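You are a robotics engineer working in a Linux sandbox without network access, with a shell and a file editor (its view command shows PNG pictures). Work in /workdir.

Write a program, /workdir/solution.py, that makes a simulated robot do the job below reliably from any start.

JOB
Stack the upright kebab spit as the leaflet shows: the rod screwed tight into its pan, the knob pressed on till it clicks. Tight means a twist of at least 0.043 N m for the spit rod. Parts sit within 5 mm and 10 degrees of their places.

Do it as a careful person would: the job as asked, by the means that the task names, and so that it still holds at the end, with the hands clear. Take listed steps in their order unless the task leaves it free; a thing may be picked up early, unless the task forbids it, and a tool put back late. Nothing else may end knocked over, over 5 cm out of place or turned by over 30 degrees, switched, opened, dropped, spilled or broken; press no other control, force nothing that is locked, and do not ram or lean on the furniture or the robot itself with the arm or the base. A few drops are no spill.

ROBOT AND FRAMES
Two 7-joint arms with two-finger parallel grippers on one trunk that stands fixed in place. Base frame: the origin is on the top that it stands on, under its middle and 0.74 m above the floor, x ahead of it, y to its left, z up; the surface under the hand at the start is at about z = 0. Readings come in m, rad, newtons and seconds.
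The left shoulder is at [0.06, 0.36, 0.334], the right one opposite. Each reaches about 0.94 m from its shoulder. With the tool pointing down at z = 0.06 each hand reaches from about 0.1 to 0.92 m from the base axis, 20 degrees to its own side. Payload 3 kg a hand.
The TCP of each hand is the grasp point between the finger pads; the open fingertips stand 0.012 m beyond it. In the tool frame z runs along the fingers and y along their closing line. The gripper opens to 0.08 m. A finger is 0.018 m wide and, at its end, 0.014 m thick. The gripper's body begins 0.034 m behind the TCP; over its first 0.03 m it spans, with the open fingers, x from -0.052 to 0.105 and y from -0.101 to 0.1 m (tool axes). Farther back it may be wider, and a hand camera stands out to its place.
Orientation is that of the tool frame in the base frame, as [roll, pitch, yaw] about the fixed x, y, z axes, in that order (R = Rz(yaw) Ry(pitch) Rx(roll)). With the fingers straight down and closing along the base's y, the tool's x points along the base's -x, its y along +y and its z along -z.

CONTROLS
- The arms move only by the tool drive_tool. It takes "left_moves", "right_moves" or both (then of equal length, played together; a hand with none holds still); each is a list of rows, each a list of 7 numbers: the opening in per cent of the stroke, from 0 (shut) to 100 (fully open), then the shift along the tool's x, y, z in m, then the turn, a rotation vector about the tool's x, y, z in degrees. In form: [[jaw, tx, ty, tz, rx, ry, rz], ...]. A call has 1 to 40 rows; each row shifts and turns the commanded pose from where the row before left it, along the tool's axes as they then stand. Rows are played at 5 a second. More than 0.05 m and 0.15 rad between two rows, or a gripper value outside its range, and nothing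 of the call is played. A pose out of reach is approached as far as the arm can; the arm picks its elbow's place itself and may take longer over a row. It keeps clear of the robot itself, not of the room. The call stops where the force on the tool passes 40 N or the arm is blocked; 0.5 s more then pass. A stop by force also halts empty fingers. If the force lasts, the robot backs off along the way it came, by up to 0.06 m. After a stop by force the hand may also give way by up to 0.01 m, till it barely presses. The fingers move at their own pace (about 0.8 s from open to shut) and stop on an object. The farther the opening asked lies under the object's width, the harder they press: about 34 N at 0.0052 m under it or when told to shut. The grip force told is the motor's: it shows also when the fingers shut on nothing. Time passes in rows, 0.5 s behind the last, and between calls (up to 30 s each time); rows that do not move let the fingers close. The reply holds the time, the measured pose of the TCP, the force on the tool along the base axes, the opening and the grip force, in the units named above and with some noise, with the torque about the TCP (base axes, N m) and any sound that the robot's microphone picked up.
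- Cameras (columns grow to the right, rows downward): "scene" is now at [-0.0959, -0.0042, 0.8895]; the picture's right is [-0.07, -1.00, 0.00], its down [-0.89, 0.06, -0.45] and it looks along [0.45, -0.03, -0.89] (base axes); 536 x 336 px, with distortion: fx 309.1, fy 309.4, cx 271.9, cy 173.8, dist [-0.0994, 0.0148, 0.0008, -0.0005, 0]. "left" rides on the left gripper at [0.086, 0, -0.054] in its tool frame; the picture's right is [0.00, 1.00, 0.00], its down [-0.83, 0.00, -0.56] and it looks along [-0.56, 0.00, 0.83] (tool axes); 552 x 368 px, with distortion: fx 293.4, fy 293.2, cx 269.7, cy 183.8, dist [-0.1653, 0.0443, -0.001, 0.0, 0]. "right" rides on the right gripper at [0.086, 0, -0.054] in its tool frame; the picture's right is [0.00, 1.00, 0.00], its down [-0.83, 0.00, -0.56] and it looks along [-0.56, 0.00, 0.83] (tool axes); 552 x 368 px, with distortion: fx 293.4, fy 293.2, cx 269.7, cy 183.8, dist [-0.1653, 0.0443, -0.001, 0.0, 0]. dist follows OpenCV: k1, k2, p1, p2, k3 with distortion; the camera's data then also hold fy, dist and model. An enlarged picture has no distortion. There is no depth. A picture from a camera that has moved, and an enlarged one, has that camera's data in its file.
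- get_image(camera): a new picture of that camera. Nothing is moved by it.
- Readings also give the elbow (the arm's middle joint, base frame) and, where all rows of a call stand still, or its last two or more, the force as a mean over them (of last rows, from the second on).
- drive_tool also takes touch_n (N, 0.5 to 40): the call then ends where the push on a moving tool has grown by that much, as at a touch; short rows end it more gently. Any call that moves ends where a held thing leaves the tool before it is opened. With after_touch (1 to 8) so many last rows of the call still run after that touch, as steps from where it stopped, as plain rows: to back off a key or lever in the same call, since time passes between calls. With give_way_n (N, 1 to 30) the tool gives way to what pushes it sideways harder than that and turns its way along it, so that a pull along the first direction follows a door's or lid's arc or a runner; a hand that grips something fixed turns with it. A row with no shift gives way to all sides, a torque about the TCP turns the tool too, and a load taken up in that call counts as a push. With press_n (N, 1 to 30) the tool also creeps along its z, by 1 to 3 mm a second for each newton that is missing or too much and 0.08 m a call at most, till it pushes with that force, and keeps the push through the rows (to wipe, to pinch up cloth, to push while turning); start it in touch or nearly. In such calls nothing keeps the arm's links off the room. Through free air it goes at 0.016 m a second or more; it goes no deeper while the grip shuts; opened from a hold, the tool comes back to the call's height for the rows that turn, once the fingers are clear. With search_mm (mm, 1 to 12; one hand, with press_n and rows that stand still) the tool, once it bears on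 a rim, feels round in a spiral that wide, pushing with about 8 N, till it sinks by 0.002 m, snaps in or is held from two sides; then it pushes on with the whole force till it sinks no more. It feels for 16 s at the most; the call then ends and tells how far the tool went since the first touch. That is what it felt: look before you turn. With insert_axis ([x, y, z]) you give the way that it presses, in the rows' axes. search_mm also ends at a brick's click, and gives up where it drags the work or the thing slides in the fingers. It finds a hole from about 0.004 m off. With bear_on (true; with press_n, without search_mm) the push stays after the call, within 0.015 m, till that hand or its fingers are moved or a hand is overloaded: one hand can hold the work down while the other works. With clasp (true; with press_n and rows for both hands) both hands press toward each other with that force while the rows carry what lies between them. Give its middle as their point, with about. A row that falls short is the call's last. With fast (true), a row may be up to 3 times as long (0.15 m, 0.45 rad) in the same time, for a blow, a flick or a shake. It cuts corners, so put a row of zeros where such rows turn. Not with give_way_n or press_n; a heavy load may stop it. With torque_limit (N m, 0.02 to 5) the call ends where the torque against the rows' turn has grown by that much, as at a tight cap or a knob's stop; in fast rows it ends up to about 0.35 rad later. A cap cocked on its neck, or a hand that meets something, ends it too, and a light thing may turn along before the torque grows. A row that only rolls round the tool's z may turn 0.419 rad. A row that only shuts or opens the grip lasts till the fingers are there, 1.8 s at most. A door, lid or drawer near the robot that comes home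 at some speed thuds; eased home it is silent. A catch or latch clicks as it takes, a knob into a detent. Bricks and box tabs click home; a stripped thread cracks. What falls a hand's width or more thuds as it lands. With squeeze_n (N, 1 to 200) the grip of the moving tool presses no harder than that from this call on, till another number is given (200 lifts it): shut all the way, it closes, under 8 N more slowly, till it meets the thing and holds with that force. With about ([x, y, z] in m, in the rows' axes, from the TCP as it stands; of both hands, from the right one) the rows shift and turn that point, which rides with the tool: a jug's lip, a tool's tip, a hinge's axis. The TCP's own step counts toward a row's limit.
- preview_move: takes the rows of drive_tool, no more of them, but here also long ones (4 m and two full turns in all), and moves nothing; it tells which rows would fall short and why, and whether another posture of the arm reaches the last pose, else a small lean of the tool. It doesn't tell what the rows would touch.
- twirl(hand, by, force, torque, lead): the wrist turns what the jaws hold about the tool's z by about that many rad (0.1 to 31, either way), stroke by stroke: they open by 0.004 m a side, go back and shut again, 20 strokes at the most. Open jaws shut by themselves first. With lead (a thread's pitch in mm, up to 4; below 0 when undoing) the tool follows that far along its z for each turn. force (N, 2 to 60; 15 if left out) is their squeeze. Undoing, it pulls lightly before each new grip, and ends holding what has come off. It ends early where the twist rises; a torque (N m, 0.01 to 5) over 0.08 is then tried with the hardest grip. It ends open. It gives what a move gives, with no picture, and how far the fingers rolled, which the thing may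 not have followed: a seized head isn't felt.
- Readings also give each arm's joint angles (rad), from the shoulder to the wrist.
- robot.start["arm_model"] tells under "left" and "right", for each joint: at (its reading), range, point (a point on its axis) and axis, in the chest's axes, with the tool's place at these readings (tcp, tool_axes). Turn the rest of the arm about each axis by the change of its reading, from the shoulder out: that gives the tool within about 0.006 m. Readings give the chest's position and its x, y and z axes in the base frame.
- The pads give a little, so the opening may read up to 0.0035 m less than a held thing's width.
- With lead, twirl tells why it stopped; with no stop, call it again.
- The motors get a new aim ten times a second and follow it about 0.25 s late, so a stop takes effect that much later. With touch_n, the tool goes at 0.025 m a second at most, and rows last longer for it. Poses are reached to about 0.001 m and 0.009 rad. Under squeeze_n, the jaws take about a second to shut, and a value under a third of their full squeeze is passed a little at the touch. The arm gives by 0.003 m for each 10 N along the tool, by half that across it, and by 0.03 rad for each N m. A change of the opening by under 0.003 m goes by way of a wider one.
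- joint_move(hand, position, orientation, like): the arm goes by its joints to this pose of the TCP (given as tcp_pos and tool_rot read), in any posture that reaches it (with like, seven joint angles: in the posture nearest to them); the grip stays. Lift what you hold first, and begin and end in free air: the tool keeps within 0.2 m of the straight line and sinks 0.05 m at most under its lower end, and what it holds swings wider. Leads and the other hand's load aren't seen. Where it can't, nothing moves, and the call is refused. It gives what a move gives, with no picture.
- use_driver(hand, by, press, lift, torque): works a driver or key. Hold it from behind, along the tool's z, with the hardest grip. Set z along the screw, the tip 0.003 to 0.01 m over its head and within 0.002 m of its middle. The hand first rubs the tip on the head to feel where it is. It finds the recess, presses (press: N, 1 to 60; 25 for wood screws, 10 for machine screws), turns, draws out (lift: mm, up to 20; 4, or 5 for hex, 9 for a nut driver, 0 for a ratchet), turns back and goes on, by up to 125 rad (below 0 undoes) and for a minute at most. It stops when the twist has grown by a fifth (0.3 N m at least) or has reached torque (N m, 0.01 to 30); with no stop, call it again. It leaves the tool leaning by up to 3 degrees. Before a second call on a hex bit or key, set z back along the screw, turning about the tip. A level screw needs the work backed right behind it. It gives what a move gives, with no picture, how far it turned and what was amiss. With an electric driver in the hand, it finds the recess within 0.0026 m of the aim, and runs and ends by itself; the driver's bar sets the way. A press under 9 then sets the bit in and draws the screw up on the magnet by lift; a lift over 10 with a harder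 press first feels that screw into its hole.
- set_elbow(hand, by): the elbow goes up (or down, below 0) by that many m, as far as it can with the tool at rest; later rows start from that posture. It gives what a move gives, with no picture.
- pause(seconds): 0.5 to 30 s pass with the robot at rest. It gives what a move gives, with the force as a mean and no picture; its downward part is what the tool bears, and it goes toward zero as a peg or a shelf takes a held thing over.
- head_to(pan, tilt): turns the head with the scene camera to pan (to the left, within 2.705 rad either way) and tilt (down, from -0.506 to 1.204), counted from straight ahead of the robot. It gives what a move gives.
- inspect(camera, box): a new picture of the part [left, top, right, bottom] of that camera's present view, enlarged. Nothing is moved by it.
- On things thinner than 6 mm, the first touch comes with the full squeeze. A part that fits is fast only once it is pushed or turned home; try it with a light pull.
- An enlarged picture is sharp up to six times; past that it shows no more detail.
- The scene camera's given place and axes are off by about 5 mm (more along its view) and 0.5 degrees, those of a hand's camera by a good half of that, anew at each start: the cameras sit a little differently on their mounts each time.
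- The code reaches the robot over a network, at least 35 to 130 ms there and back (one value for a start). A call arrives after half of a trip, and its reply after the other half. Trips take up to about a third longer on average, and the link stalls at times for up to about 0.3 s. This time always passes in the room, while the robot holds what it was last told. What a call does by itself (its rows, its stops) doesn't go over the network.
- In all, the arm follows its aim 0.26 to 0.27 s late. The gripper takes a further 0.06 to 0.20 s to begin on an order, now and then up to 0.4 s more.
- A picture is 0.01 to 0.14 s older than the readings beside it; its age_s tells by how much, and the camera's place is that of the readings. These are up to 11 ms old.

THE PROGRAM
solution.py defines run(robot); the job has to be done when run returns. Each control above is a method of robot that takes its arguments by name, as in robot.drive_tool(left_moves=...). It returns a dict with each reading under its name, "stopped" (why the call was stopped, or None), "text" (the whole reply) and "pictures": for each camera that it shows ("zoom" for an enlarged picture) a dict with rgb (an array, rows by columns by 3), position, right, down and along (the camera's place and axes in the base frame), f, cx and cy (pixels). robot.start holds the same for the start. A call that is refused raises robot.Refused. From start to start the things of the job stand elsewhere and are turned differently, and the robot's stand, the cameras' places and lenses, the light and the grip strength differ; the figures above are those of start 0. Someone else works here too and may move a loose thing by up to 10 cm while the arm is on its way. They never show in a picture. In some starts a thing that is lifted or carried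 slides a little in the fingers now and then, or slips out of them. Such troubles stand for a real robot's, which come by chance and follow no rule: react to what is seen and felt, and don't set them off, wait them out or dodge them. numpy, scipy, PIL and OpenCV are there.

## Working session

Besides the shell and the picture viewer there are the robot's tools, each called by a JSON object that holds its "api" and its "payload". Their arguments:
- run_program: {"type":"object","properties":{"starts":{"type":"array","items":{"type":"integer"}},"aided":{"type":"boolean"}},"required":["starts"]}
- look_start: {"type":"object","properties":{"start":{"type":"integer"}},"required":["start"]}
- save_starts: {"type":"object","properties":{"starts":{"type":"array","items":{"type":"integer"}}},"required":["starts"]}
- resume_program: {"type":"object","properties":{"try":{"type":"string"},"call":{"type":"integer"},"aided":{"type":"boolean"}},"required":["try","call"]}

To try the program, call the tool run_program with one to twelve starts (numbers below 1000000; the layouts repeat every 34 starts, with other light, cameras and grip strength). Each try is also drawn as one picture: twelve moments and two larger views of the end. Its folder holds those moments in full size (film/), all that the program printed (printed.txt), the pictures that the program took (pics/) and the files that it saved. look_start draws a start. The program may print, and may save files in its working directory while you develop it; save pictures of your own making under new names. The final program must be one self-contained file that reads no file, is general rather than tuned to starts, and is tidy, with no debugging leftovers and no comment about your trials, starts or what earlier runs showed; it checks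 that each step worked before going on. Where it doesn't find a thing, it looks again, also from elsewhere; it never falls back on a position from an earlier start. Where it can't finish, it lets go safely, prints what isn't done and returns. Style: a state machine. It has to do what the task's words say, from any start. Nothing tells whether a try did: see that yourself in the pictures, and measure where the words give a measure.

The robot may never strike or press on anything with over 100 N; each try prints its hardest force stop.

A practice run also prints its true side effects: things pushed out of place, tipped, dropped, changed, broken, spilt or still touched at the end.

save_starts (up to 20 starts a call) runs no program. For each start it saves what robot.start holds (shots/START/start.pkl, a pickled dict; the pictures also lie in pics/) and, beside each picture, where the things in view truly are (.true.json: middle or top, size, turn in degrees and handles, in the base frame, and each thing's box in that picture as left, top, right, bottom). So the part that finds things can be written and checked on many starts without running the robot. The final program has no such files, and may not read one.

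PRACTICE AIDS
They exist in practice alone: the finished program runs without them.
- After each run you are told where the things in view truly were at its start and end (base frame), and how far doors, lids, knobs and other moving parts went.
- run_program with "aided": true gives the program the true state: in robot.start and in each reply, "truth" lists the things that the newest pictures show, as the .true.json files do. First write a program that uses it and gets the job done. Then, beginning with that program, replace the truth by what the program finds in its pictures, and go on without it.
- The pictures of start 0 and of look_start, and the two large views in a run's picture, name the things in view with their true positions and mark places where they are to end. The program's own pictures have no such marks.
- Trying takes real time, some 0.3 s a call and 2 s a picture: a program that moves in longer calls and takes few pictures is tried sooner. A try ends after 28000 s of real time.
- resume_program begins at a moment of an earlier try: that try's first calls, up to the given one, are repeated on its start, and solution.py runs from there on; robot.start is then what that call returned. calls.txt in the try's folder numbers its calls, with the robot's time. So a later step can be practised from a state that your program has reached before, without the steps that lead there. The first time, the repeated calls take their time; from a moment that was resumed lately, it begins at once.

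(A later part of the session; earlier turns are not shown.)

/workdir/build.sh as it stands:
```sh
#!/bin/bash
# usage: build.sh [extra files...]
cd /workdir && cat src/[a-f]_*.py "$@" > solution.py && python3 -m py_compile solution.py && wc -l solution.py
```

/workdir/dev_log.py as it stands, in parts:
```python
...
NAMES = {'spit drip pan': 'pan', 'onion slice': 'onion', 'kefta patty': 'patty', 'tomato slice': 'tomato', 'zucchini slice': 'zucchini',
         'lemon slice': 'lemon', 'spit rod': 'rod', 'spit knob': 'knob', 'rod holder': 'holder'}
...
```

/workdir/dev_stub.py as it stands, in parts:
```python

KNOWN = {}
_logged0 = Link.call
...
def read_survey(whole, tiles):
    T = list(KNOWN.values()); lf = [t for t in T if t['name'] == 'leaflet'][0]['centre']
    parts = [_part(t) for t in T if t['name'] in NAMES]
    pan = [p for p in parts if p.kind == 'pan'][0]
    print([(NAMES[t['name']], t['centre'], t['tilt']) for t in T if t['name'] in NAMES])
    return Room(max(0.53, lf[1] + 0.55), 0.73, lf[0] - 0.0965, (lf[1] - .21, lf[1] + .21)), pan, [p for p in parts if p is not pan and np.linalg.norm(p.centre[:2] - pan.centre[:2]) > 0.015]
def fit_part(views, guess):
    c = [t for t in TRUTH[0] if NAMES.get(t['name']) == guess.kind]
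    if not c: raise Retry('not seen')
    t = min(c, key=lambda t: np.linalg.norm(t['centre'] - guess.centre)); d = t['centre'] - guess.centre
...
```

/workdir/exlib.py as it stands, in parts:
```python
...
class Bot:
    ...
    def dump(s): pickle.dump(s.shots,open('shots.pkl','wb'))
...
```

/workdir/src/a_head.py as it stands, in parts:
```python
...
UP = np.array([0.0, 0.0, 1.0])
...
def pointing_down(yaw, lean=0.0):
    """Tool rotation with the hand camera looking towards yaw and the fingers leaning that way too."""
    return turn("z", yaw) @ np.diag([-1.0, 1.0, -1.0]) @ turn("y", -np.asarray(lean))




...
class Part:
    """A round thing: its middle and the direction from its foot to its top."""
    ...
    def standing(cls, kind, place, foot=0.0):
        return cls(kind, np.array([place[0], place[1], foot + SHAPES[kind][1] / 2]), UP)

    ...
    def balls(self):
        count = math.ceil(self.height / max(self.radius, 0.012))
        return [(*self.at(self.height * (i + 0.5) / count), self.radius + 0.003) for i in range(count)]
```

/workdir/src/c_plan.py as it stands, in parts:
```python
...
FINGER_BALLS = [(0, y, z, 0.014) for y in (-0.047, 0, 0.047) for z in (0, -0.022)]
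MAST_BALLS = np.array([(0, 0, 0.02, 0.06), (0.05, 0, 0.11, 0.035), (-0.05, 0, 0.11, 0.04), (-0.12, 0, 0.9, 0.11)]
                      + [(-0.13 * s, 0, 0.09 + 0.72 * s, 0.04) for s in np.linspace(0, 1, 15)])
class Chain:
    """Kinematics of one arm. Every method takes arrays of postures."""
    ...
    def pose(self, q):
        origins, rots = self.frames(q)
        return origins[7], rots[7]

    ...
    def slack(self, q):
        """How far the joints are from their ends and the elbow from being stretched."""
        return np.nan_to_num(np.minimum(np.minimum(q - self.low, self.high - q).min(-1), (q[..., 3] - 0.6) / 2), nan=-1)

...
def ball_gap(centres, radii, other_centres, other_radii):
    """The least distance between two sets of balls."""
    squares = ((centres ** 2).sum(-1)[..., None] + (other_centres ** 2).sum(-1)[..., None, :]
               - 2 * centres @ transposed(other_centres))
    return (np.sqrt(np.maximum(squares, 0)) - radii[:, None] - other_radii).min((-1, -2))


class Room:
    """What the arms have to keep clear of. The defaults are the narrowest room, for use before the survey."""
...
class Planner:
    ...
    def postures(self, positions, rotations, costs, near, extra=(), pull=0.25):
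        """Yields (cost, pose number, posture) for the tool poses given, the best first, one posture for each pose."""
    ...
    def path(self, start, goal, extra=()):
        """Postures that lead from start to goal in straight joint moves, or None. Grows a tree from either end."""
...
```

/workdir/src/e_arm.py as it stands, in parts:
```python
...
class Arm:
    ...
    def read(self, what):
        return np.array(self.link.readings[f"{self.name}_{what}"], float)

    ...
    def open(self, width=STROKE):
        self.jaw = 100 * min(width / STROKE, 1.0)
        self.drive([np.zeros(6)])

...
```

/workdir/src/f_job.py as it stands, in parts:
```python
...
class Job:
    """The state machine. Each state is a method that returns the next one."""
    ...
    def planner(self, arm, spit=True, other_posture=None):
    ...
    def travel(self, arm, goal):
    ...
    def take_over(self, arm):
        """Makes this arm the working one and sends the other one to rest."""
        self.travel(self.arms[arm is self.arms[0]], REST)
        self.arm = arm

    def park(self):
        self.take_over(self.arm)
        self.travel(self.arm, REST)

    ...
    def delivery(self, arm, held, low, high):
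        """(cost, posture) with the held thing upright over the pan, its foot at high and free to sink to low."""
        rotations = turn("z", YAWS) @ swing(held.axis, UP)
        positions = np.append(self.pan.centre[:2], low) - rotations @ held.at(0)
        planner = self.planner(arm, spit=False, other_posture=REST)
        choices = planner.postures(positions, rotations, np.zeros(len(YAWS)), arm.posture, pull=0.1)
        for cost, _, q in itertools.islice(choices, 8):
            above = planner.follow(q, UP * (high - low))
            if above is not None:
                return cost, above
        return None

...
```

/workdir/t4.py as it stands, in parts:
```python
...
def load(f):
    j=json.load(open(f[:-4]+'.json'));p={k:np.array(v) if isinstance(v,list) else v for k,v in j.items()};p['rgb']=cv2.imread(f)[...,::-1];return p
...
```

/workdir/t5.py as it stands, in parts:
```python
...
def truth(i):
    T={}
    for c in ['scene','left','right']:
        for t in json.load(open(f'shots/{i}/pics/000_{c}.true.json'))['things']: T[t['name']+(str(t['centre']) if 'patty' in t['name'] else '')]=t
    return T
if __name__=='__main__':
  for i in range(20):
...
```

View /workdir/tmp/a.png

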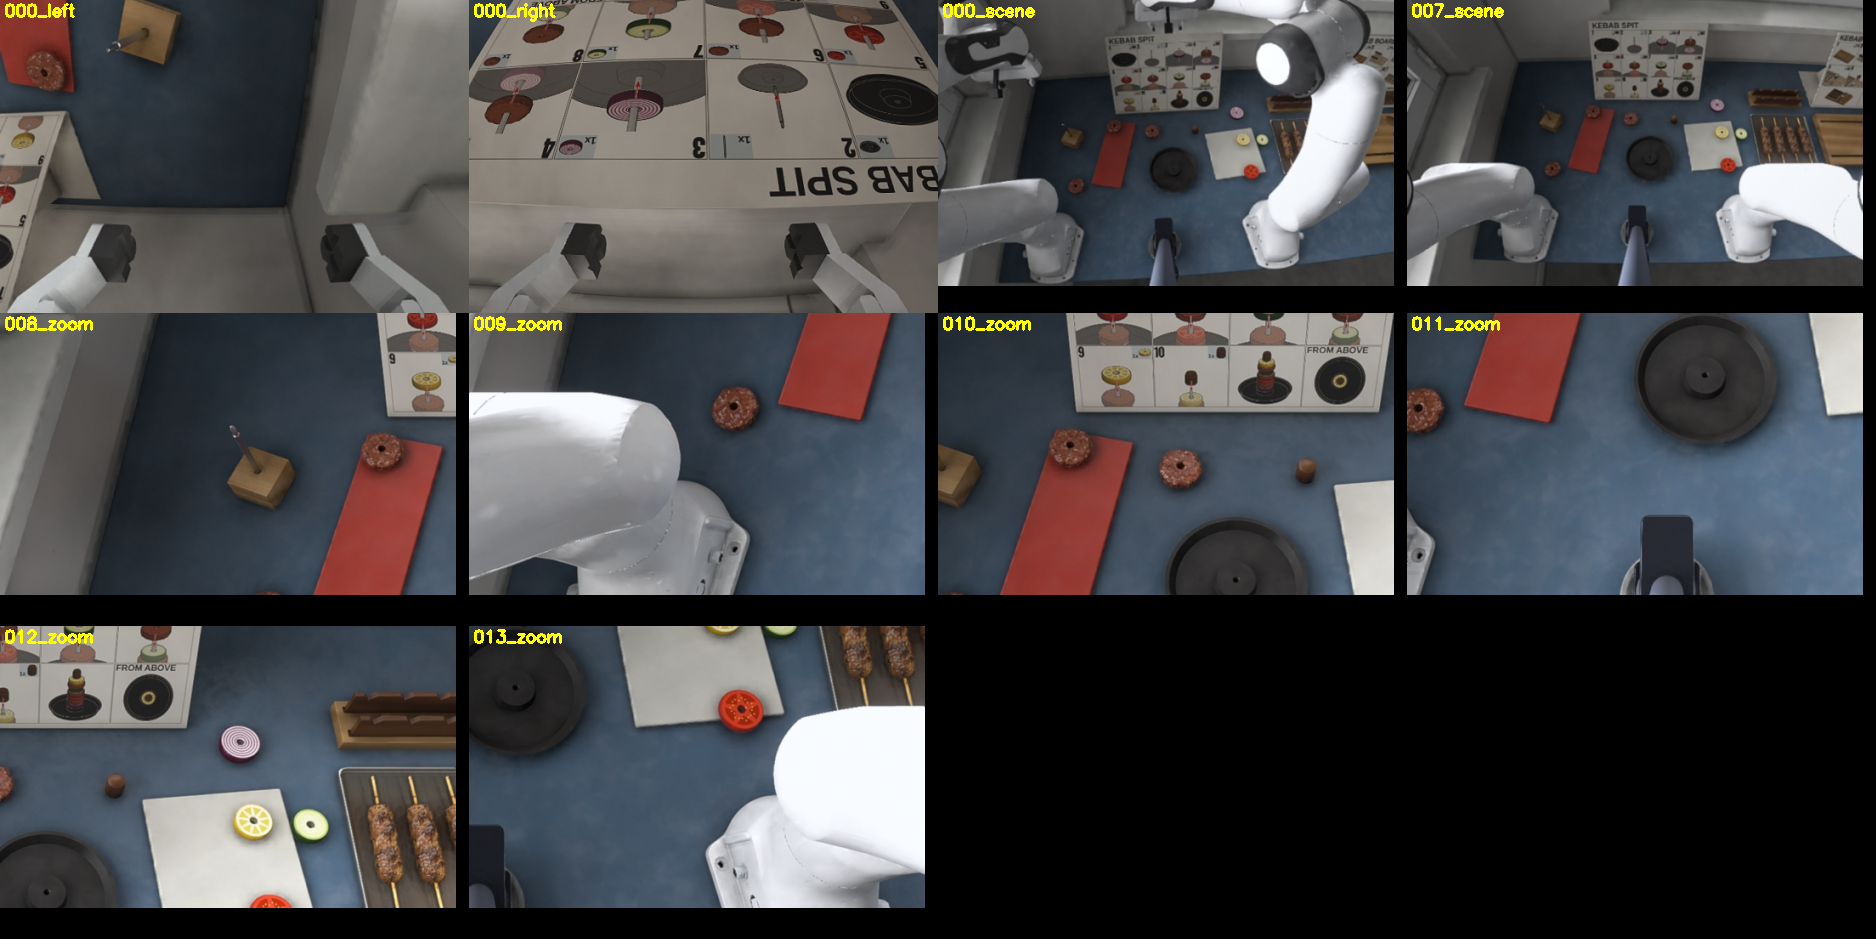

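```bash
cd /workdir && python3 - <<'E'
import json,pickle
exec(open('t5.py').read().split("if __name__")[0])
pickle.dump({i:list(truth(i).values()) for i in range(20)},open('layouts.pkl','wb'))
s=open('dev_stub.py').read()
s=s.replace("""    T = list(KNOWN.values()); lf = [t for t in T if t['name'] == 'leaflet'][0]['centre']
""","""    T = list(KNOWN.values())
    if not LAYOUT:
        pc = [t for t in T if 'pan' in t['name']][0]['centre']
        LAYOUT.extend(min(pickle.load(open('/workdir/layouts.pkl', 'rb')).values(), key=lambda L: min(np.linalg.norm(np.subtract(t['centre'], pc)) for t in L if 'pan' in t['name'])))
    lf = [t for t in LAYOUT if t['name'] == 'leaflet'][0]['centre']
    T += [t for t in LAYOUT if t['name'] == 'rod holder' and not any(u['name'] == t['name'] for u in T)]
    if JOB[0].step == 0: T += [t for t in LAYOUT if t['name'] in NAMES and not any(u['name'] == t['name'] and np.linalg.norm(np.subtract(u['centre'], t['centre'])) < (0.02 if 'patty' in t['name'] else 1) for u in T)]
""").replace("KNOWN = {}","KNOWN = {}; LAYOUT = []")
open('dev_stub.py','w').write(s)
E
./build.sh dev_log.py dev_stub.py
```

```text
867 solution.py
```

{"api": "run_program", "payload": {"starts": [0], "aided": true}}

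```text
start 0: the program crashed; ended at 88 s after 65 calls; force stops 0; side effects: none; picture: runs/015_start0/film.png
truly, at the start (base frame, m): spit drip pan middle [0.264, -0.046, 0.01], turned 101.0 degrees; onion slice middle [0.494, -0.321, 0.007], turned -35.0 degrees; kefta patty middle [0.222, 0.302, 0.009], turned 115.0 degrees; tomato slice middle [0.236, -0.327, 0.014], turned -103.0 degrees; kefta patty middle [0.456, 0.171, 0.017], turned -129.0 degrees; zucchini slice middle [0.365, -0.398, 0.007], turned 1.0 degrees; kefta patty middle [0.428, 0.024, 0.009], turned 38.0 degrees; lemon slice middle [0.367, -0.321, 0.014], turned -180.0 degrees; spit rod middle [0.411, 0.33, 0.075], turned -111.0 degrees; spit knob middle [0.423, -0.142, 0.015], turned -31.0 degrees; leaflet middle [0.619, -0.04, 0.133], turned -90.0 degrees; rod holder middle [0.411, 0.33, 0.02], turned -111.0 degrees; meat board middle [0.35, 0.169, 0.004], turned -102.0 degrees
truly, at the end (base frame, m): spit drip pan middle [0.264, -0.046, 0.01], turned 101.0 degrees; kefta patty middle [0.222, 0.302, 0.009], turned 115.0 degrees; tomato slice middle [0.236, -0.327, 0.014], turned -103.0 degrees; kefta patty middle [0.456, 0.171, 0.017], turned -129.0 degrees; zucchini slice middle [0.365, -0.398, 0.007], turned 1.0 degrees; lemon slice middle [0.367, -0.321, 0.014], turned -180.0 degrees; spit rod middle [0.264, -0.046, 0.084], turned -11.0 degrees; meat board middle [0.35, 0.169, 0.004], turned -102.0 degrees; vegetable board middle [0.32, -0.282, 0.004], turned -85.0 degrees; leaflet middle [0.619, -0.04, 0.133], turned -90.0 degrees; window sash middle [0.217, 0.653, 0.775], turned to 0.0 degrees (shut 0.0, open 80.0); rod holder middle [0.411, 0.33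, 0.02], turned -111.0 degrees
truly, parts that move: second left window sash turns from 0 (shut) to 80 (open) degrees: 0 at the start, 0 to 0 on the way, 0 at the end; window sash turns from 0 (shut) to 80 (open) degrees: 0 at the start, 0 to 0 on the way, 0 at the end
[('pan', [0.264, -0.046, 0.01], 0), ('onion', [0.494, -0.321, 0.007], 0), ('patty', [0.222, 0.302, 0.009], 0), ('tomato', [0.236, -0.327, 0.014], 0), ('patty', [0.456, 0.171, 0.017], 0), ('zucchini', [0.365, -0.398, 0.007], 0), ('patty', [0.428, 0.024, 0.009], 0), ('lemon', [0.367, -0.321, 0.014], 0), ('rod', [0.411, 0.33, 0.075], 0), ('knob', [0.423, -0.142, 0.015], 0), ('holder', [0.411, 0.33, 0.02], 0)]
9s survey rod left pics=7 cpu=0.2
55s calibrate rod right pics=23 cpu=5.3
76s grasp rod right pics=26 cpu=0.5
80s carry rod right pics=28 cpu=0.3
    [seat_rod] drive_tool t=84.8 p=[ 0.265  -0.0457  0.1306] F=[ 0.2  0.5 -0.8] w=0.0069 stopped in row 5 (right hand): the force on the tool changed by as much as was asked; the commanded pose now l []
88s seat_rod rod right pics=30 cpu=0.0
Traceback (most recent call last):
  File "solution.py", line 825, in g
    try: return f(self, *a, **k)
                ~^^^^^^^^^^^^^^^
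  File "solution.py", line 746, in screw_rod
    self.take_hold(self.plan_grasp(arm, self.part, leans=(0,)))
                   ~~~~~~~~~~~~~~~^^^^^^^^^^^^^^^^^^^^^^^^^^^^
  File "solution.py", line 621, in plan_grasp
    planner = self.planner(arm, spit=part.kind != "rod", other_posture=REST)
  File "solution.py", line 548, in planner
    return Planner(arm.chain, self.room, posts, other.chain.balls(posture, FINGER_BALLS)[:2])
                   ^^^^^^^^^
AttributeError: 'NoneType' object has no attribute 'chain'

During handling of the above exception, another exception occurred:

Traceback (most recent call last):
  File "solution.py", line 833, in run
    try: JOB[0].run()
         ~~~~~~~~~~^^
  File "solution.py", line 524, in run
    state = state()
  File "solution.py", line 827, in g
    if name not in ('choose', 'examine') or time.process_time() - t0 > 8: print(f"{self.link.readings['clock']:.0f}s {name} {self.kind} {self.arm.name} pics={len(LOG)} cpu={time.process_time() - t0:.1f}")
                                                                                                                                         ^^^^^^^^^^^^^
AttributeError: 'NoneType' object has no attribute 'name'
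```

```bash
cd /workdir && sed -i 's|rotations = turn("z", YAWS) @ swing(held.axis, UP)|rotations = pointing_down(YAWS) @ swing(held.axis, -UP)|' src/f_job.py && ./build.sh dev_log.py dev_stub.py
```

```text
867 solution.py
```

{"api": "run_program", "payload": {"starts": [0], "aided": true}}

```text
start 0: the program ran to its end; ended at 514 s after 275 calls; force stops 0; side effects: none; picture: runs/016_start0/film.png
truly, at the start (base frame, m): spit drip pan middle [0.264, -0.046, 0.01], turned 101.0 degrees; onion slice middle [0.494, -0.321, 0.007], turned -35.0 degrees; kefta patty middle [0.222, 0.302, 0.009], turned 115.0 degrees; tomato slice middle [0.236, -0.327, 0.014], turned -103.0 degrees; kefta patty middle [0.456, 0.171, 0.017], turned -129.0 degrees; zucchini slice middle [0.365, -0.398, 0.007], turned 1.0 degrees; kefta patty middle [0.428, 0.024, 0.009], turned 38.0 degrees; lemon slice middle [0.367, -0.321, 0.014], turned -180.0 degrees; spit rod middle [0.411, 0.33, 0.075], turned -111.0 degrees; spit knob middle [0.423, -0.142, 0.015], turned -31.0 degrees; leaflet middle [0.619, -0.04, 0.133], turned -90.0 degrees; rod holder middle [0.411, 0.33, 0.02], turned -111.0 degrees; meat board middle [0.35, 0.169, 0.004], turned -102.0 degrees
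truly, at the end (base frame, m): spit drip pan middle [0.263, -0.046, 0.01], turned 101.0 degrees; onion slice middle [0.262, -0.046, 0.027], turned 25.0 degrees; kefta patty middle [0.222, 0.302, 0.009], turned 115.0 degrees; tomato slice middle [0.236, -0.327, 0.014], turned -103.0 degrees; kefta patty middle [0.456, 0.171, 0.017], turned -129.0 degrees; zucchini slice middle [0.365, -0.398, 0.007], turned 1.0 degrees; kefta patty middle [0.428, 0.024, 0.009], turned 38.0 degrees; lemon slice middle [0.367, -0.321, 0.014], turned -180.0 degrees; spit rod middle [0.263, -0.046, 0.078], turned -111.0 degrees; spit knob middle [0.423, -0.142, 0.015], turned -31.0 degrees; meat board middle [0.35, 0.169, 0.004], turned -102.0 degrees; rod holder middle [0.411, 0.33, 0.02], turned -111.0 degrees; window sash middle [0.217, 0.653, 0.775], turned to 0.0 degrees (shut 0.0, open 80.0); leaflet middle [0.619, -0.04, 0.133], turned -90.0 degrees
truly, parts that move: second left window sash turns from 0 (shut) to 80 (open) degrees: 0 at the start, 0 to 0 on the way, 0 at the end; window sash turns from 0 (shut) to 80 (open) degrees: 0 at the start, 0 to 0 on the way, 0 at the end
14], 0), ('patty', [0.456, 0.171, 0.017], 0), ('zucchini', [0.365, -0.398, 0.007], 0), ('patty', [0.428, 0.024, 0.009], 0), ('lemon', [0.367, -0.321, 0.014], 0), ('rod', [0.263, -0.046, 0.078], 0), ('knob', [0.423, -0.142, 0.015], 0), ('holder', [0.411, 0.33, 0.02], 0)]
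426s survey patty right pics=84 cpu=0.1
426s calibrate patty right pics=84 cpu=0.0
440s grasp patty right pics=86 cpu=0.8
patty: joint_move was refused: it found no way there; nothing moved
444s recover patty right pics=86 cpu=0.0
[('pan', [0.263, -0.046, 0.01], 0), ('onion', [0.262, -0.046, 0.027], 0), ('patty', [0.222, 0.302, 0.009], 0), ('tomato', [0.236, -0.327, 0.014], 0), ('patty', [0.456, 0.171, 0.017], 0), ('zucchini', [0.365, -0.398, 0.007], 0), ('patty', [0.428, 0.024, 0.009], 0), ('lemon', [0.367, -0.321, 0.014], 0), ('rod', [0.263, -0.046, 0.078], 0), ('knob', [0.423, -0.142, 0.015], 0), ('holder', [0.411, 0.33, 0.02], 0)]
451s survey patty right pics=93 cpu=0.1
451s calibrate patty right pics=93 cpu=0.0
464s grasp patty right pics=95 cpu=0.7
patty: joint_move was refused: it found no way there; nothing moved
468s recover patty right pics=95 cpu=0.0
[('pan', [0.263, -0.046, 0.01], 0), ('onion', [0.262, -0.046, 0.027], 0), ('patty', [0.222, 0.302, 0.009], 0), ('tomato', [0.236, -0.327, 0.014], 0), ('patty', [0.456, 0.171, 0.017], 0), ('zucchini', [0.365, -0.398, 0.007], 0), ('patty', [0.428, 0.024, 0.009], 0), ('lemon', [0.367, -0.321, 0.014], 0), ('rod', [0.263, -0.046, 0.078], 0), ('knob', [0.423, -0.142, 0.015], 0), ('holder', [0.411, 0.33, 0.02], 0)]
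475s survey patty right pics=102 cpu=0.1
475s calibrate patty right pics=102 cpu=0.0
488s grasp patty right pics=104 cpu=0.7
patty: joint_move was refused: it found no way there; nothing moved
492s recover patty right pics=104 cpu=0.0
[('pan', [0.263, -0.046, 0.01], 0), ('onion', [0.262, -0.046, 0.027], 0), ('patty', [0.222, 0.302, 0.009], 0), ('tomato', [0.236, -0.327, 0.014], 0), ('patty', [0.456, 0.171, 0.017], 0), ('zucchini', [0.365, -0.398, 0.007], 0), ('patty', [0.428, 0.024, 0.009], 0), ('lemon', [0.367, -0.321, 0.014], 0), ('rod', [0.263, -0.046, 0.078], 0), ('knob', [0.423, -0.142, 0.015], 0), ('holder', [0.411, 0.33, 0.02], 0)]
499s survey patty right pics=111 cpu=0.1
499s calibrate patty right pics=111 cpu=0.0
514s grasp patty right pics=113 cpu=0.7
patty: joint_move was refused: it found no way there; nothing moved
Not done: patty, tomato, patty, zucchini, patty, lemon, knob
514s give_up patty right pics=113 cpu=0.0
```

```bash
cd /workdir; cut -c1-260 runs/016_start0/printed.txt | head -70
```

```text
[('pan', [0.264, -0.046, 0.01], 0), ('onion', [0.494, -0.321, 0.007], 0), ('patty', [0.222, 0.302, 0.009], 0), ('tomato', [0.236, -0.327, 0.014], 0), ('patty', [0.456, 0.171, 0.017], 0), ('zucchini', [0.365, -0.398, 0.007], 0), ('patty', [0.428, 0.024, 0.009],
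9s survey rod left pics=7 cpu=0.2
55s calibrate rod right pics=23 cpu=5.0
76s grasp rod right pics=26 cpu=0.5
79s carry rod right pics=28 cpu=0.2
    [seat_rod] drive_tool t=83.8 p=[ 0.264  -0.0448  0.128 ] F=[ 0.2 -1.2 -0.5] w=0.0071 stopped in row 7 (right hand): the force on the tool changed by as much as was asked; the commanded pose now l []
87s seat_rod rod right pics=30 cpu=0.0
    [screw_rod] twirl t=142.6 p=[ 0.264  -0.0468  0.1246] F=[-0.5 -0.1  0.2] w=0.0146  ['fingers rolled: 12.008', 'strokes: 6']
    [screw_rod] twirl t=184.5 p=[ 0.263  -0.0463  0.1218] F=[-0.9  0.1  0.2] w=0.0141  ['fingers rolled: 12.008', 'strokes: 5']
    [screw_rod] twirl t=233.4 p=[ 0.2632 -0.0465  0.1191] F=[0.7 0.4 0.4] w=0.0144  ['fingers rolled: 12.008', 'strokes: 5']
    [screw_rod] twirl t=259.3 p=[ 0.2628 -0.046   0.1184] F=[-0.3 -0.4 -0.9] w=0.0146 the twist at the wrist rose to the torque asked for ['fingers rolled: 1.658', 'strokes: 3']
    [screw_rod] drive_tool t=264.5 p=[ 0.2637 -0.0462  0.1182] F=[-0.7 -0.4  0. ] w=0.0074 stopped in row 3 (right hand): the torque grew by the amount asked; the commanded pose is now the measured one []
268s screw_rod rod right pics=31 cpu=0.8
268s verify onion right pics=32 cpu=0.0
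289s grasp onion right pics=35 cpu=0.7
294s carry onion right pics=37 cpu=0.4
302s thread_slice onion right pics=38 cpu=0.0
302s verify patty right pics=39 cpu=0.0
314s grasp patty right pics=41 cpu=0.9
patty: joint_move was refused: it found no way there; nothing moved
318s recover patty right pics=41 cpu=0.0
[('pan', [0.263, -0.046, 0.01], 0), ('onion', [0.262, -0.046, 0.027], 0), ('patty', [0.222, 0.302, 0.009], 0), ('tomato', [0.236, -0.327, 0.014], 0), ('patty', [0.456, 0.171, 0.017], 0), ('zucchini', [0.365, -0.398, 0.007], 0), ('patty', [0.428, 0.024, 0.009],
326s survey patty right pics=48 cpu=0.1
326s calibrate patty right pics=48 cpu=0.0
340s grasp patty right pics=50 cpu=0.7
patty: joint_move was refused: it found no way there; nothing moved
344s recover patty right pics=50 cpu=0.0
[('pan', [0.263, -0.046, 0.01], 0), ('onion', [0.262, -0.046, 0.027], 0), ('patty', [0.222, 0.302, 0.009], 0), ('tomato', [0.236, -0.327, 0.014], 0), ('patty', [0.456, 0.171, 0.017], 0), ('zucchini', [0.365, -0.398, 0.007], 0), ('patty', [0.428, 0.024, 0.009],
351s survey patty right pics=57 cpu=0.1
351s calibrate patty right pics=57 cpu=0.0
364s grasp patty right pics=59 cpu=0.7
patty: joint_move was refused: it found no way there; nothing moved
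368s recover patty right pics=59 cpu=0.0
[('pan', [0.263, -0.046, 0.01], 0), ('onion', [0.262, -0.046, 0.027], 0), ('patty', [0.222, 0.302, 0.009], 0), ('tomato', [0.236, -0.327, 0.014], 0), ('patty', [0.456, 0.171, 0.017], 0), ('zucchini', [0.365, -0.398, 0.007], 0), ('patty', [0.428, 0.024, 0.009],
376s survey patty right pics=66 cpu=0.1
376s calibrate patty right pics=66 cpu=0.0
390s grasp patty right pics=68 cpu=0.8
patty: joint_move was refused: it found no way there; nothing moved
394s recover patty right pics=68 cpu=0.0
[('pan', [0.263, -0.046, 0.01], 0), ('onion', [0.262, -0.046, 0.027], 0), ('patty', [0.222, 0.302, 0.009], 0), ('tomato', [0.236, -0.327, 0.014], 0), ('patty', [0.456, 0.171, 0.017], 0), ('zucchini', [0.365, -0.398, 0.007], 0), ('patty', [0.428, 0.024, 0.009],
401s survey patty right pics=75 cpu=0.1
401s calibrate patty right pics=75 cpu=0.0
415s grasp patty right pics=77 cpu=0.7
patty: joint_move was refused: it found no way there; nothing moved
419s recover patty right pics=77 cpu=0.0
[('pan', [0.263, -0.046, 0.01], 0), ('onion', [0.262, -0.046, 0.027], 0), ('patty', [0.222, 0.302, 0.009], 0), ('tomato', [0.236, -0.327, 0.014], 0), ('patty', [0.456, 0.171, 0.017], 0), ('zucchini', [0.365, -0.398, 0.007], 0), ('patty', [0.428, 0.024, 0.009],
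426s survey patty right pics=84 cpu=0.1
426s calibrate patty right pics=84 cpu=0.0
440s grasp patty right pics=86 cpu=0.8
patty: joint_move was refused: it found no way there; nothing moved
444s recover patty right pics=86 cpu=0.0
[('pan', [0.263, -0.046, 0.01], 0), ('onion', [0.262, -0.046, 0.027], 0), ('patty', [0.222, 0.302, 0.009], 0), ('tomato', [0.236, -0.327, 0.014], 0), ('patty', [0.456, 0.171, 0.017], 0), ('zucchini', [0.365, -0.398, 0.007], 0), ('patty', [0.428, 0.024, 0.009],
451s survey patty right pics=93 cpu=0.1
451s calibrate patty right pics=93 cpu=0.0
464s grasp patty right pics=95 cpu=0.7
patty: joint_move was refused: it found no way there; nothing moved
468s recover patty right pics=95 cpu=0.0
[('pan', [0.263, -0.046, 0.01], 0), ('onion', [0.262, -0.046, 0.027], 0), ('patty', [0.222, 0.302, 0.009], 0), ('tomato', [0.236, -0.327, 0.014], 0), ('patty', [0.456, 0.171, 0.017], 0), ('zucchini', [0.365, -0.398, 0.007], 0), ('patty', [0.428, 0.024, 0.009],
475s survey patty right pics=102 cpu=0.1
475s calibrate patty right pics=102 cpu=0.0
488s grasp patty right pics=104 cpu=0.7
patty: joint_move was refused: it found no way there; nothing moved
492s recover patty right pics=104 cpu=0.0
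[('pan', [0.263, -0.046, 0.01], 0), ('onion', [0.262, -0.046, 0.027], 0), ('patty', [0.222, 0.302, 0.009], 0), ('tomato', [0.236, -0.327, 0.014], 0), ('patty', [0.456, 0.171, 0.017], 0), ('zucchini', [0.365, -0.398, 0.007], 0), ('patty', [0.428, 0.024, 0.009],
499s survey patty right pics=111 cpu=0.1
499s calibrate patty right pics=111 cpu=0.0
514s grasp patty right pics=113 cpu=0.7
patty: joint_move was refused: it found no way there; nothing moved
Not done: patty, tomato, patty, zucchini, patty, lemon, knob
514s give_up patty right pics=113 cpu=0.0
```

```bash
cd /workdir && cat > ex9.py <<'E'


def run(robot):
    np.set_printoptions(precision=2,suppress=True,linewidth=170)
    job=Job(robot);job.room=Room(0.53,0.73,0.52,(-.25,.17));job.park()
    job.things=[Part.standing('holder',(0.411,0.33)),Part.standing('rod',(0.411,0.33),0.006)]
    rng=np.random.default_rng(1);import pickle;out=[]
    for arm in job.arms[::-1]:
        job.take_over(arm);other=job.arms[arm is job.arms[0]];s=1 if arm.name=='right' else -1
        oc,orad,ol=other.chain.balls(other.posture,FINGER_BALLS)
        for trial in range(30):
            pl=job.planner(arm)
            while True:
                near_mast=trial%3==0
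                p=np.array([rng.uniform(0.03,0.2),rng.uniform(-0.2,0.2),rng.uniform(0.07,0.12)]) if near_mast else np.array([rng.uniform(0.1,0.3),s*rng.uniform(0.15,0.42),rng.uniform(0.07,0.12)])
                R=pointing_down(np.array([rng.uniform(0,6.28)]),np.array([rng.uniform(-.3,.2)]))
                r=next(pl.postures(p[None],R,[0],arm.posture,FINGER_BALLS),None)
                if r is None: continue
                q=r[2];c,rad,l=arm.chain.balls(q,FINGER_BALLS);m=l>=2
                go=ball_gap(c[m],rad[m],oc,orad);gm=ball_gap(c[m],rad[m],MAST_BALLS[:,:3],MAST_BALLS[:,3])
                if min(go,gm)<0.06 and abs(q[4])<1.8: break
            legs=pl.path(arm.posture,q,FINGER_BALLS)
            if legs is None: continue
            for k,leg in enumerate(legs):
                q0=arm.posture
                try: st=arm.go(leg);res='ok'
                except Retry as e: res=str(e)[24:60]
                out.append((arm.name,q0,leg,res,other.posture,arm.posture))
                if res!='ok' or k==len(legs)-1:
                    c,rad,l=arm.chain.balls(np.linspace(q0,leg,20),FINGER_BALLS);m=l>=2
                    go=ball_gap(c[:,m],rad[m],oc,orad);gm=ball_gap(c[:,m],rad[m],MAST_BALLS[:,:3],MAST_BALLS[:,3])
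                    print(arm.name[0],f'{k+1}/{len(legs)}',arm.chain.pose(leg)[0],f'other {go[-1]:.3f}/{go.min():.3f} mast {gm[-1]:.3f}/{gm.min():.3f} slack {arm.chain.slack(leg):.2f} dq {np.abs(arm.posture-leg).max():.2f}',res)
                if res!='ok': break
    pickle.dump(out,open('legs.pkl','wb'))
E
./build.sh ex9.py
```

```text
829 solution.py
```

{"api": "run_program", "payload": {"starts": [0], "aided": true}}

```text
start 0: the program ran to its end; ended at 317 s after 148 calls; force stops 0; side effects: none; picture: runs/017_start0/film.png
truly, at the start (base frame, m): spit drip pan middle [0.264, -0.046, 0.01], turned 101.0 degrees; onion slice middle [0.494, -0.321, 0.007], turned -35.0 degrees; kefta patty middle [0.222, 0.302, 0.009], turned 115.0 degrees; tomato slice middle [0.236, -0.327, 0.014], turned -103.0 degrees; kefta patty middle [0.456, 0.171, 0.017], turned -129.0 degrees; zucchini slice middle [0.365, -0.398, 0.007], turned 1.0 degrees; kefta patty middle [0.428, 0.024, 0.009], turned 38.0 degrees; lemon slice middle [0.367, -0.321, 0.014], turned -180.0 degrees; spit rod middle [0.411, 0.33, 0.075], turned -111.0 degrees; spit knob middle [0.423, -0.142, 0.015], turned -31.0 degrees; leaflet middle [0.619, -0.04, 0.133], turned -90.0 degrees; rod holder middle [0.411, 0.33, 0.02], turned -111.0 degrees; meat board middle [0.35, 0.169, 0.004], turned -102.0 degrees
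truly, at the end (base frame, m): spit drip pan middle [0.264, -0.046, 0.01], turned 101.0 degrees; kefta patty middle [0.222, 0.302, 0.009], turned 115.0 degrees; tomato slice middle [0.236, -0.327, 0.014], turned -103.0 degrees; kefta patty middle [0.456, 0.171, 0.017], turned -129.0 degrees; zucchini slice middle [0.365, -0.398, 0.007], turned 1.0 degrees; kefta patty middle [0.428, 0.024, 0.009], turned 38.0 degrees; lemon slice middle [0.367, -0.321, 0.014], turned -180.0 degrees; spit rod middle [0.411, 0.33, 0.075], turned -111.0 degrees; spit knob middle [0.423, -0.142, 0.015], turned -31.0 degrees; vegetable board middle [0.32, -0.282, 0.004], turned -85.0 degrees; lamb kebab middle [0.335, -0.489, 0.017], turned -2.0 degrees; lamb kebab middle [0.335, -0.542, 0.017], turned -1.0 degrees; resting tray middle [0.335, -0.568, 0.005], turned -90.0 degrees; lamb kebab middle [0.335, -0.594, 0.017], turned 1.0 degrees; skewer rest middle [0.505, -0.57, 0.031], turned -90.0 degrees; slotted block middle [0.525, -0.57, 0.009], turned -90.0 degrees
truly, parts that move: second left window sash turns from 0 (shut) to 80 (open) degrees: 0 at the start, 0 to 0 on the way, 0 at the end; window sash turns from 0 (shut) to 80 (open) degrees: 0 at the start, 0 to 0 on the way, 0 at the end
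 slack 0.47 dq 0.29 it found no way there; nothing moved
l 2/2 [ 0.11 -0.16  0.11] other 0.050/0.050 mast 0.054/0.054 slack 0.64 dq 0.04 ok
l 1/1 [ 0.16 -0.07  0.11] other 0.137/0.049 mast 0.054/0.054 slack 0.38 dq 0.07 ok
l 2/2 [ 0.18 -0.2   0.07] other 0.042/0.042 mast 0.071/0.071 slack 0.81 dq 1.48 it found no way there; nothing moved
l 1/1 [ 0.24 -0.39  0.08] other 0.038/0.038 mast 0.073/0.073 slack 0.35 dq 1.05 it found no way there; nothing moved
l 1/1 [ 0.17 -0.04  0.09] other 0.154/0.148 mast 0.028/0.028 slack 0.49 dq 0.01 ok
l 2/2 [ 0.19 -0.22  0.12] other 0.024/0.024 mast 0.095/0.067 slack 0.78 dq 1.43 it found no way there; nothing moved
l 2/2 [ 0.27 -0.35  0.12] other 0.045/0.042 mast 0.071/0.071 slack 0.36 dq 0.00 ok
l 4/4 [ 0.08 -0.16  0.11] other 0.075/0.056 mast 0.024/0.024 slack 0.57 dq 0.73 it found no way there; nothing moved
l 2/2 [ 0.25 -0.35  0.11] other 0.050/0.046 mast 0.094/0.094 slack 0.41 dq 1.07 it found no way there; nothing moved
l 2/2 [ 0.28 -0.26  0.07] other 0.105/0.088 mast 0.049/0.049 slack 0.12 dq 0.04 ok
l 4/4 [ 0.04 -0.16  0.1 ] other 0.046/0.044 mast 0.027/0.027 slack 0.65 dq 0.90 it found no way there; nothing moved
l 1/1 [ 0.24 -0.24  0.12] other 0.050/0.050 mast 0.102/0.102 slack 0.60 dq 0.02 ok
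l 2/2 [ 0.24 -0.24  0.11] other 0.048/0.048 mast 0.103/0.103 slack 0.73 dq 0.05 ok
l 3/3 [ 0.16 -0.06  0.11] other 0.121/0.111 mast 0.035/0.035 slack 0.39 dq 0.04 ok
l 3/3 [ 0.19 -0.31  0.09] other 0.018/0.018 mast 0.152/0.132 slack 0.40 dq 1.84 it found no way there; nothing moved
l 1/1 [ 0.23 -0.4   0.08] other 0.024/0.024 mast 0.025/0.025 slack 0.29 dq 0.94 it found no way there; nothing moved
l 1/1 [ 0.13 -0.07  0.12] other 0.108/0.094 mast 0.055/0.055 slack 0.51 dq 0.04 ok
l 2/2 [ 0.23 -0.4   0.09] other 0.020/0.020 mast 0.037/0.037 slack 0.29 dq 0.30 it found no way there; nothing moved
l 1/1 [ 0.25 -0.29  0.08] other 0.041/0.041 mast 0.145/0.099 slack 0.40 dq 1.30 it found no way there; nothing moved
l 2/2 [0.17 0.06 0.07] other 0.247/0.214 mast 0.036/0.036 slack 0.13 dq 0.12 ok
l 2/2 [ 0.27 -0.39  0.1 ] other 0.049/0.049 mast 0.067/0.067 slack 0.26 dq 0.02 ok
l 2/2 [ 0.13 -0.18  0.11] other 0.043/0.043 mast 0.071/0.071 slack 0.73 dq 0.05 ok
l 2/2 [0.14 0.03 0.11] other 0.193/0.157 mast 0.027/0.027 slack 0.22 dq 0.17 ok
l 2/2 [ 0.29 -0.36  0.08] other 0.056/0.056 mast 0.060/0.060 slack 0.30 dq 0.02 ok
l 2/2 [ 0.23 -0.37  0.1 ] other 0.026/0.026 mast 0.083/0.083 slack 0.39 dq 0.29 it found no way there; nothing moved
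```

```bash
cd /workdir && cat > t6.py <<'E'
exec(open('t5.py').read().split("if __name__")[0])
d=pickle.load(open('shots/0/start.pkl','rb'))
ch={h:Chain(d['arm_model'][h],d['chest position']) for h in ('left','right')}
L=pickle.load(open('runs/017_start0/legs.pkl','rb'))
rows=[]
for h,q0,q,res,oq,qa in L:
    o='left' if h=='right' else 'right'
    oc,orad,ol=ch[o].balls(oq,FINGER_BALLS)
    c,r,l=ch[h].balls(q,FINGER_BALLS)
    def g(m,C,R): return ball_gap(c[m],r[m],C,R)
    f=[g(m,oc[k],orad[k]) for m in (l==8,l==7,(l==5)|(l==6)) for k in (ol==0,(ol==1)|(ol==2))]
    gm=[g(m,MAST_BALLS[:,:3],MAST_BALLS[:,3]) for m in (l>=7,(l>=3)&(l<=6))]
    p,R=ch[h].pose(q)
    rows.append((res=='ok',min(f),h[0],p,np.array(f)*100,np.array(gm)*100,np.hypot(p[0]-.06,abs(p[1])-.36)))
np.set_printoptions(precision=1,suppress=True)
print('fing-base fing-sh hand-base hand-sh wr-base wr-sh | mast hand, arm')
for r in sorted(rows,key=lambda r:r[1]):
    if r[1]<0.062 or not r[0]: print('ok ' if r[0] else 'NO ',r[2],(r[3]*100).round(),r[4],r[5],f'{r[6]:.2f}')
E
python3 t6.py
```

```text
fing-base fing-sh hand-base hand-sh wr-base wr-sh | mast hand, arm
NO  l [ 19. -31.   9.] [ 2.5  4.8  2.9  1.8 15.   4.5] [21.8 15.2] 0.15
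ok  r [17. 24. 11.] [ 7.5  9.   8.   1.9 16.9  2.2] [15.7  7.7] 0.17
NO  l [ 23. -40.   9.] [ 8.4  9.9  6.9  2.  13.8  3.1] [32.6  3.7] 0.18
NO  l [ 23. -40.   8.] [ 8.5 10.2  6.8  2.4 12.7  3.1] [32.3  2.5] 0.18
NO  l [ 19. -22.  12.] [ 6.8  7.3  5.9  2.4 18.4  3. ] [15.7  9.5] 0.19
ok  r [15. 19. 11.] [ 8.3  9.7  7.8  4.4 17.7  2.5] [13.8  5.6] 0.20
ok  r [17. 18.  8.] [11.2 13.4  9.   5.5 15.5  2.5] [11.9  7.5] 0.21
NO  l [ 23. -37.  10.] [ 4.9  6.1  4.7  2.6 17.   5. ] [28.8  8.3] 0.17
ok  r [29. 41. 10.] [10.7 11.8  8.8  7.  15.4  2.6] [35.3  9.7] 0.23
NO  r [24. 36.  8.] [ 5.   7.3  3.7  2.7 14.5  4.2] [28.  19.3] 0.18
ok  r [26. 35.  8.] [ 7.9  9.9  5.4  4.2 14.7  3. ] [30.  19.5] 0.21
ok  r [12. 16. 11.] [10.3 11.6  9.9  5.6 18.6  3. ] [5.  3.3] 0.21
ok  r [21. 26. 12.] [ 9.  10.2  7.4  3.1 19.9  7.9] [18.2 16.7] 0.18
NO  r [ 9. 18. 11.] [ 5.7  7.2  5.6  3.2 18.2  3.3] [6.2 3.4] 0.18
ok  r [25. 31. 12.] [ 7.6  8.   6.6  3.2 19.1  3.6] [26.7 18.5] 0.20
ok  l [ 13. -20.   8.] [ 7.1  9.5  7.5  4.5 16.1  3.3] [ 8.8 10. ] 0.17
NO  r [23. 25.  8.] [ 7.1  9.2  4.6  3.4 16.5  4. ] [18.3 19.1] 0.20
NO  r [11. 17.  7.] [10.5 13.1  3.8  3.6 16.4  3.7] [6.9 4.2] 0.20
ok  r [11. 18. 12.] [10.  11.7  7.3  3.6 20.   4.4] [10.   3.6] 0.19
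ok  r [27. 34.  9.] [ 8.4 10.   6.   4.6 16.7  3.6] [31.1 20.2] 0.21
NO  l [ 24. -39.   8.] [ 5.9  8.   4.8  3.8 15.9  6.5] [29.8  7.3] 0.18
ok  r [14. 19. 12.] [ 7.1  8.   7.2  3.9 19.4  4.2] [10.3  5.5] 0.19
ok  r [13. 19.  9.] [ 9.8 12.2  6.3  4.  19.5  7.7] [7.9 5.2] 0.19
NO  l [ 25. -29.   8.] [ 7.3  9.4  5.2  4.1 16.3  8.2] [25.1 14.5] 0.20
NO  r [24. 27.  9.] [ 7.   8.8  5.4  4.2 17.7  5.3] [20.8 12.7] 0.20
NO  l [ 18. -20.   7.] [ 6.8  9.6  4.5  4.2 16.5  4.6] [8.1 7.1] 0.20
NO  l [ 21. -31.  10.] [ 5.1  6.4  6.2  4.2 16.7  4.6] [25.9  9. ] 0.16
ok  r [15. 15. 10.] [11.7 13.3  8.7  7.1 18.7  4.2] [11.6  5.4] 0.23
ok  l [ 24. -26.  11.] [ 8.   8.8  7.1  4.3 19.9  8. ] [18.3 10.2] 0.20
ok  l [ 13. -18.  11.] [ 9.5 10.9 11.1  4.3 20.3  6.2] [7.1 8.5] 0.20
ok  r [25. 34. 13.] [ 8.1  7.8  8.9  4.4 19.9  5. ] [28.2 20.4] 0.19
ok  r [12. 18.  8.] [ 6.5  9.3  5.9  5.6 16.5  4.5] [5.8 3.6] 0.19
ok  r [13. 14. 11.] [13.5 14.8 12.7  6.2 19.6  4.5] [4.5 3.9] 0.23
ok  l [ 27. -35.  12.] [13.1 13.9  8.   4.5 21.   7.8] [29.6  7.1] 0.21
ok  r [13. 15.  8.] [ 8.8 11.3  6.2  5.9 17.4  4.6] [4.8 4.3] 0.22
NO  l [  4. -16.  10.] [10.9 13.9  6.2  4.6 19.4  6.4] [2.7 3.2] 0.20
ok  r [30. 34. 14.] [12.2 12.1 10.6  7.  20.8  4.7] [33.1 20.2] 0.24
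ok  l [ 24. -24.  11.] [ 9.4  9.9  7.7  4.8 18.8  4.9] [18.2 10.3] 0.22
ok  l [ 27. -39.  10.] [ 8.5  9.8  6.7  4.9 18.   7.6] [31.9  6.7] 0.21
ok  l [ 11. -16.  11.] [ 8.8 10.6  9.3  6.6 20.1  5. ] [6.4 5.4] 0.20
NO  l [ 25. -35.  11.] [ 7.8  8.6  6.8  5.  16.9  5.4] [26.3  9.4] 0.19
ok  l [ 24. -24.  12.] [ 8.9  9.6  7.8  5.  20.4  8.2] [18.3 10.2] 0.21
ok  r [26. 33. 11.] [11.7 12.8  9.5  5.6 20.1  5. ] [26.5 16.8] 0.20
ok  r [19. 19.  9.] [ 9.5 11.2  7.4  6.3 17.1  5.1] [11.4 10.5] 0.22
ok  r [25. 28.  8.] [ 8.7 10.7  8.5  7.4 17.9  5.1] [20.1 15.3] 0.21
ok  r [25. 27.  8.] [12.3 14.9  8.1  6.3 18.6  5.2] [20.  14.8] 0.21
ok  r [24. 26.  8.] [12.  14.1  7.2  5.7 19.2  5.3] [19.9 16.5] 0.21
ok  r [25. 23.  9.] [13.2 14.3  7.3  7.1 17.6  5.3] [17.5  9.8] 0.23
ok  r [26. 29.  8.] [ 9.6 12.   9.6  9.8 17.4  5.5] [22.  15.9] 0.21
ok  r [26. 32.  9.] [ 7.8  9.7  6.3  5.6 16.8  6.7] [26.  17.1] 0.21
ok  l [ 29. -36.   8.] [14.3 16.   6.3  5.6 17.6  8.5] [30.3  6. ] 0.23
ok  l [ 15. -16.  11.] [ 8.8 10.2  7.5  5.7 20.   6.7] [ 9.9 11.9] 0.22
ok  r [24. 23. 10.] [ 9.8 11.3  8.9  7.4 20.8  5.7] [16.6 15.7] 0.23
ok  r [32. 34. 13.] [13.6 13.7 11.4  8.3 20.8  5.7] [34.1 20.5] 0.26
ok  r [27. 35.  9.] [ 8.4 10.2  6.9  6.  17.1  6.6] [29.4 21.1] 0.21
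ok  r [26. 31.  8.] [10.6 12.1 10.9  9.  17.   6. ] [25.5 16.5] 0.21
ok  r [20. 18.  7.] [ 9.6 12.1  6.4  6.1 17.6  6.2] [8.3 7.7] 0.23
NO  l [  8. -16.  11.] [ 8.9 11.3  9.8  7.5 20.8  7.5] [2.4 2.6] 0.20
```

```bash
cd /workdir && cat > ex10.py <<'E'


def run(robot):
    import pickle
    job=Job(robot);job.room=Room(0.53,0.73,0.52,(-.25,.17));job.park()
    job.things=[Part.standing('holder',(0.411,0.33)),Part.standing('rod',(0.411,0.33),0.006)]
    rng=np.random.default_rng(1);out=[];seen=set()
    arm=job.arms[0];job.take_over(arm)
    for ang in (0.0,0.5,1.0,1.5):
        d=np.array([np.cos(ang),np.sin(ang),0]);base=np.array([0.06,-0.36,0])
        for dy in (0,0.5,-0.5,1.57):
            yaw=ang+np.pi+dy
            R=pointing_down(np.array([yaw]),np.array([0.0]))
            r=next(job.planner(arm).postures((base+d*(0.24 if dy<1 else .28)+UP*0.12)[None],R,[0],arm.posture,FINGER_BALLS),None)
            if r is None: print('skip',ang,dy);continue
            try: job.travel(arm,r[2])
            except Retry as e: print('refused',ang,dy);continue
            p0,R0=arm.pose
            for lean in (0,0.2,0.35,-0.2):
              for z in (0.014,0.08):
                for rad in np.arange(0.22,0.09,-0.01):
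                    p=base+d*rad+UP*z;R=pointing_down(yaw,lean)
                    t=robot.preview_move(left_moves=[[100.0,*map(float,R0.T@(p-p0)),*map(float,np.degrees(Rotation.from_matrix(R0.T@R).as_rotvec()))]])['text']
                    ok='every row' in t
                    out.append((ang,dy,lean,z,rad,p,R,arm.posture,ok,t))
                    if not ok:
                        if len(seen)<2: print(t[:600]);seen.add(t)
                        break
    pickle.dump(out,open('prev.pkl','wb'))
E
./build.sh ex10.py
```

```text
824 solution.py
```

{"api": "run_program", "payload": {"starts": [0], "aided": true}}

```text
start 0: the program ran to its end; ended at 94 s after 666 calls; force stops 0; side effects: none; picture: runs/018_start0/film.png
truly, at the start (base frame, m): spit drip pan middle [0.264, -0.046, 0.01], turned 101.0 degrees; onion slice middle [0.494, -0.321, 0.007], turned -35.0 degrees; kefta patty middle [0.222, 0.302, 0.009], turned 115.0 degrees; tomato slice middle [0.236, -0.327, 0.014], turned -103.0 degrees; kefta patty middle [0.456, 0.171, 0.017], turned -129.0 degrees; zucchini slice middle [0.365, -0.398, 0.007], turned 1.0 degrees; kefta patty middle [0.428, 0.024, 0.009], turned 38.0 degrees; lemon slice middle [0.367, -0.321, 0.014], turned -180.0 degrees; spit rod middle [0.411, 0.33, 0.075], turned -111.0 degrees; spit knob middle [0.423, -0.142, 0.015], turned -31.0 degrees; leaflet middle [0.619, -0.04, 0.133], turned -90.0 degrees; rod holder middle [0.411, 0.33, 0.02], turned -111.0 degrees; meat board middle [0.35, 0.169, 0.004], turned -102.0 degrees
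truly, at the end (base frame, m): onion slice middle [0.494, -0.321, 0.007], turned -35.0 degrees; kefta patty middle [0.222, 0.302, 0.009], turned 115.0 degrees; tomato slice middle [0.236, -0.327, 0.014], turned -103.0 degrees; kefta patty middle [0.456, 0.171, 0.017], turned -129.0 degrees; zucchini slice middle [0.365, -0.398, 0.007], turned 1.0 degrees; lemon slice middle [0.367, -0.321, 0.014], turned -180.0 degrees; spit rod middle [0.411, 0.33, 0.075], turned -111.0 degrees; vegetable board middle [0.32, -0.282, 0.004], turned -85.0 degrees; meat board middle [0.35, 0.169, 0.004], turned -102.0 degrees; lamb kebab middle [0.335, -0.489, 0.017], turned -2.0 degrees; leaflet middle [0.619, -0.04, 0.133], turned -90.0 degrees; second left window handle middle [0.779, -0.465, 0.637], turned to 0.0 degrees (shut 0.0, open 90.0); second left window sash middle [0.853, -0.211, 0.775], turned to 0.0 degrees (shut 0.0, open 80.0); lamb kebab middle [0.335, -0.542, 0.017], turned -1.0 degrees
truly, parts that move: second left window sash turns from 0 (shut) to 80 (open) degrees: 0 at the start, 0 to 0 on the way, 0 at the end; window sash turns from 0 (shut) to 80 (open) degrees: 0 at the start, 0 to 0 on the way, 0 at the end; second left window handle turns from 0 (shut) to 90 (open) degrees: 0 at the start, 0 to 0 on the way, 0 at the end
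left hand would fall short: row 1 (row 1: the arm would meet the other arm; short by 0.018 m and 0.0 rad; no clear posture reaches the last pose from here; it does with the tool turned by [-0.192, 0.192, 0.0] rad about the base axes)
left hand would fall short: row 1 (row 1: the arm would meet the robot's body; short by 0.012 m and 0.0 rad; no clear posture reaches the last pose from here; it does with the tool turned by [-0.192, 0.192, 0.0] rad about the base axes)
refused 1.5 0
skip 1.5 0.5
skip 1.5 -0.5
skip 1.5 1.57
```

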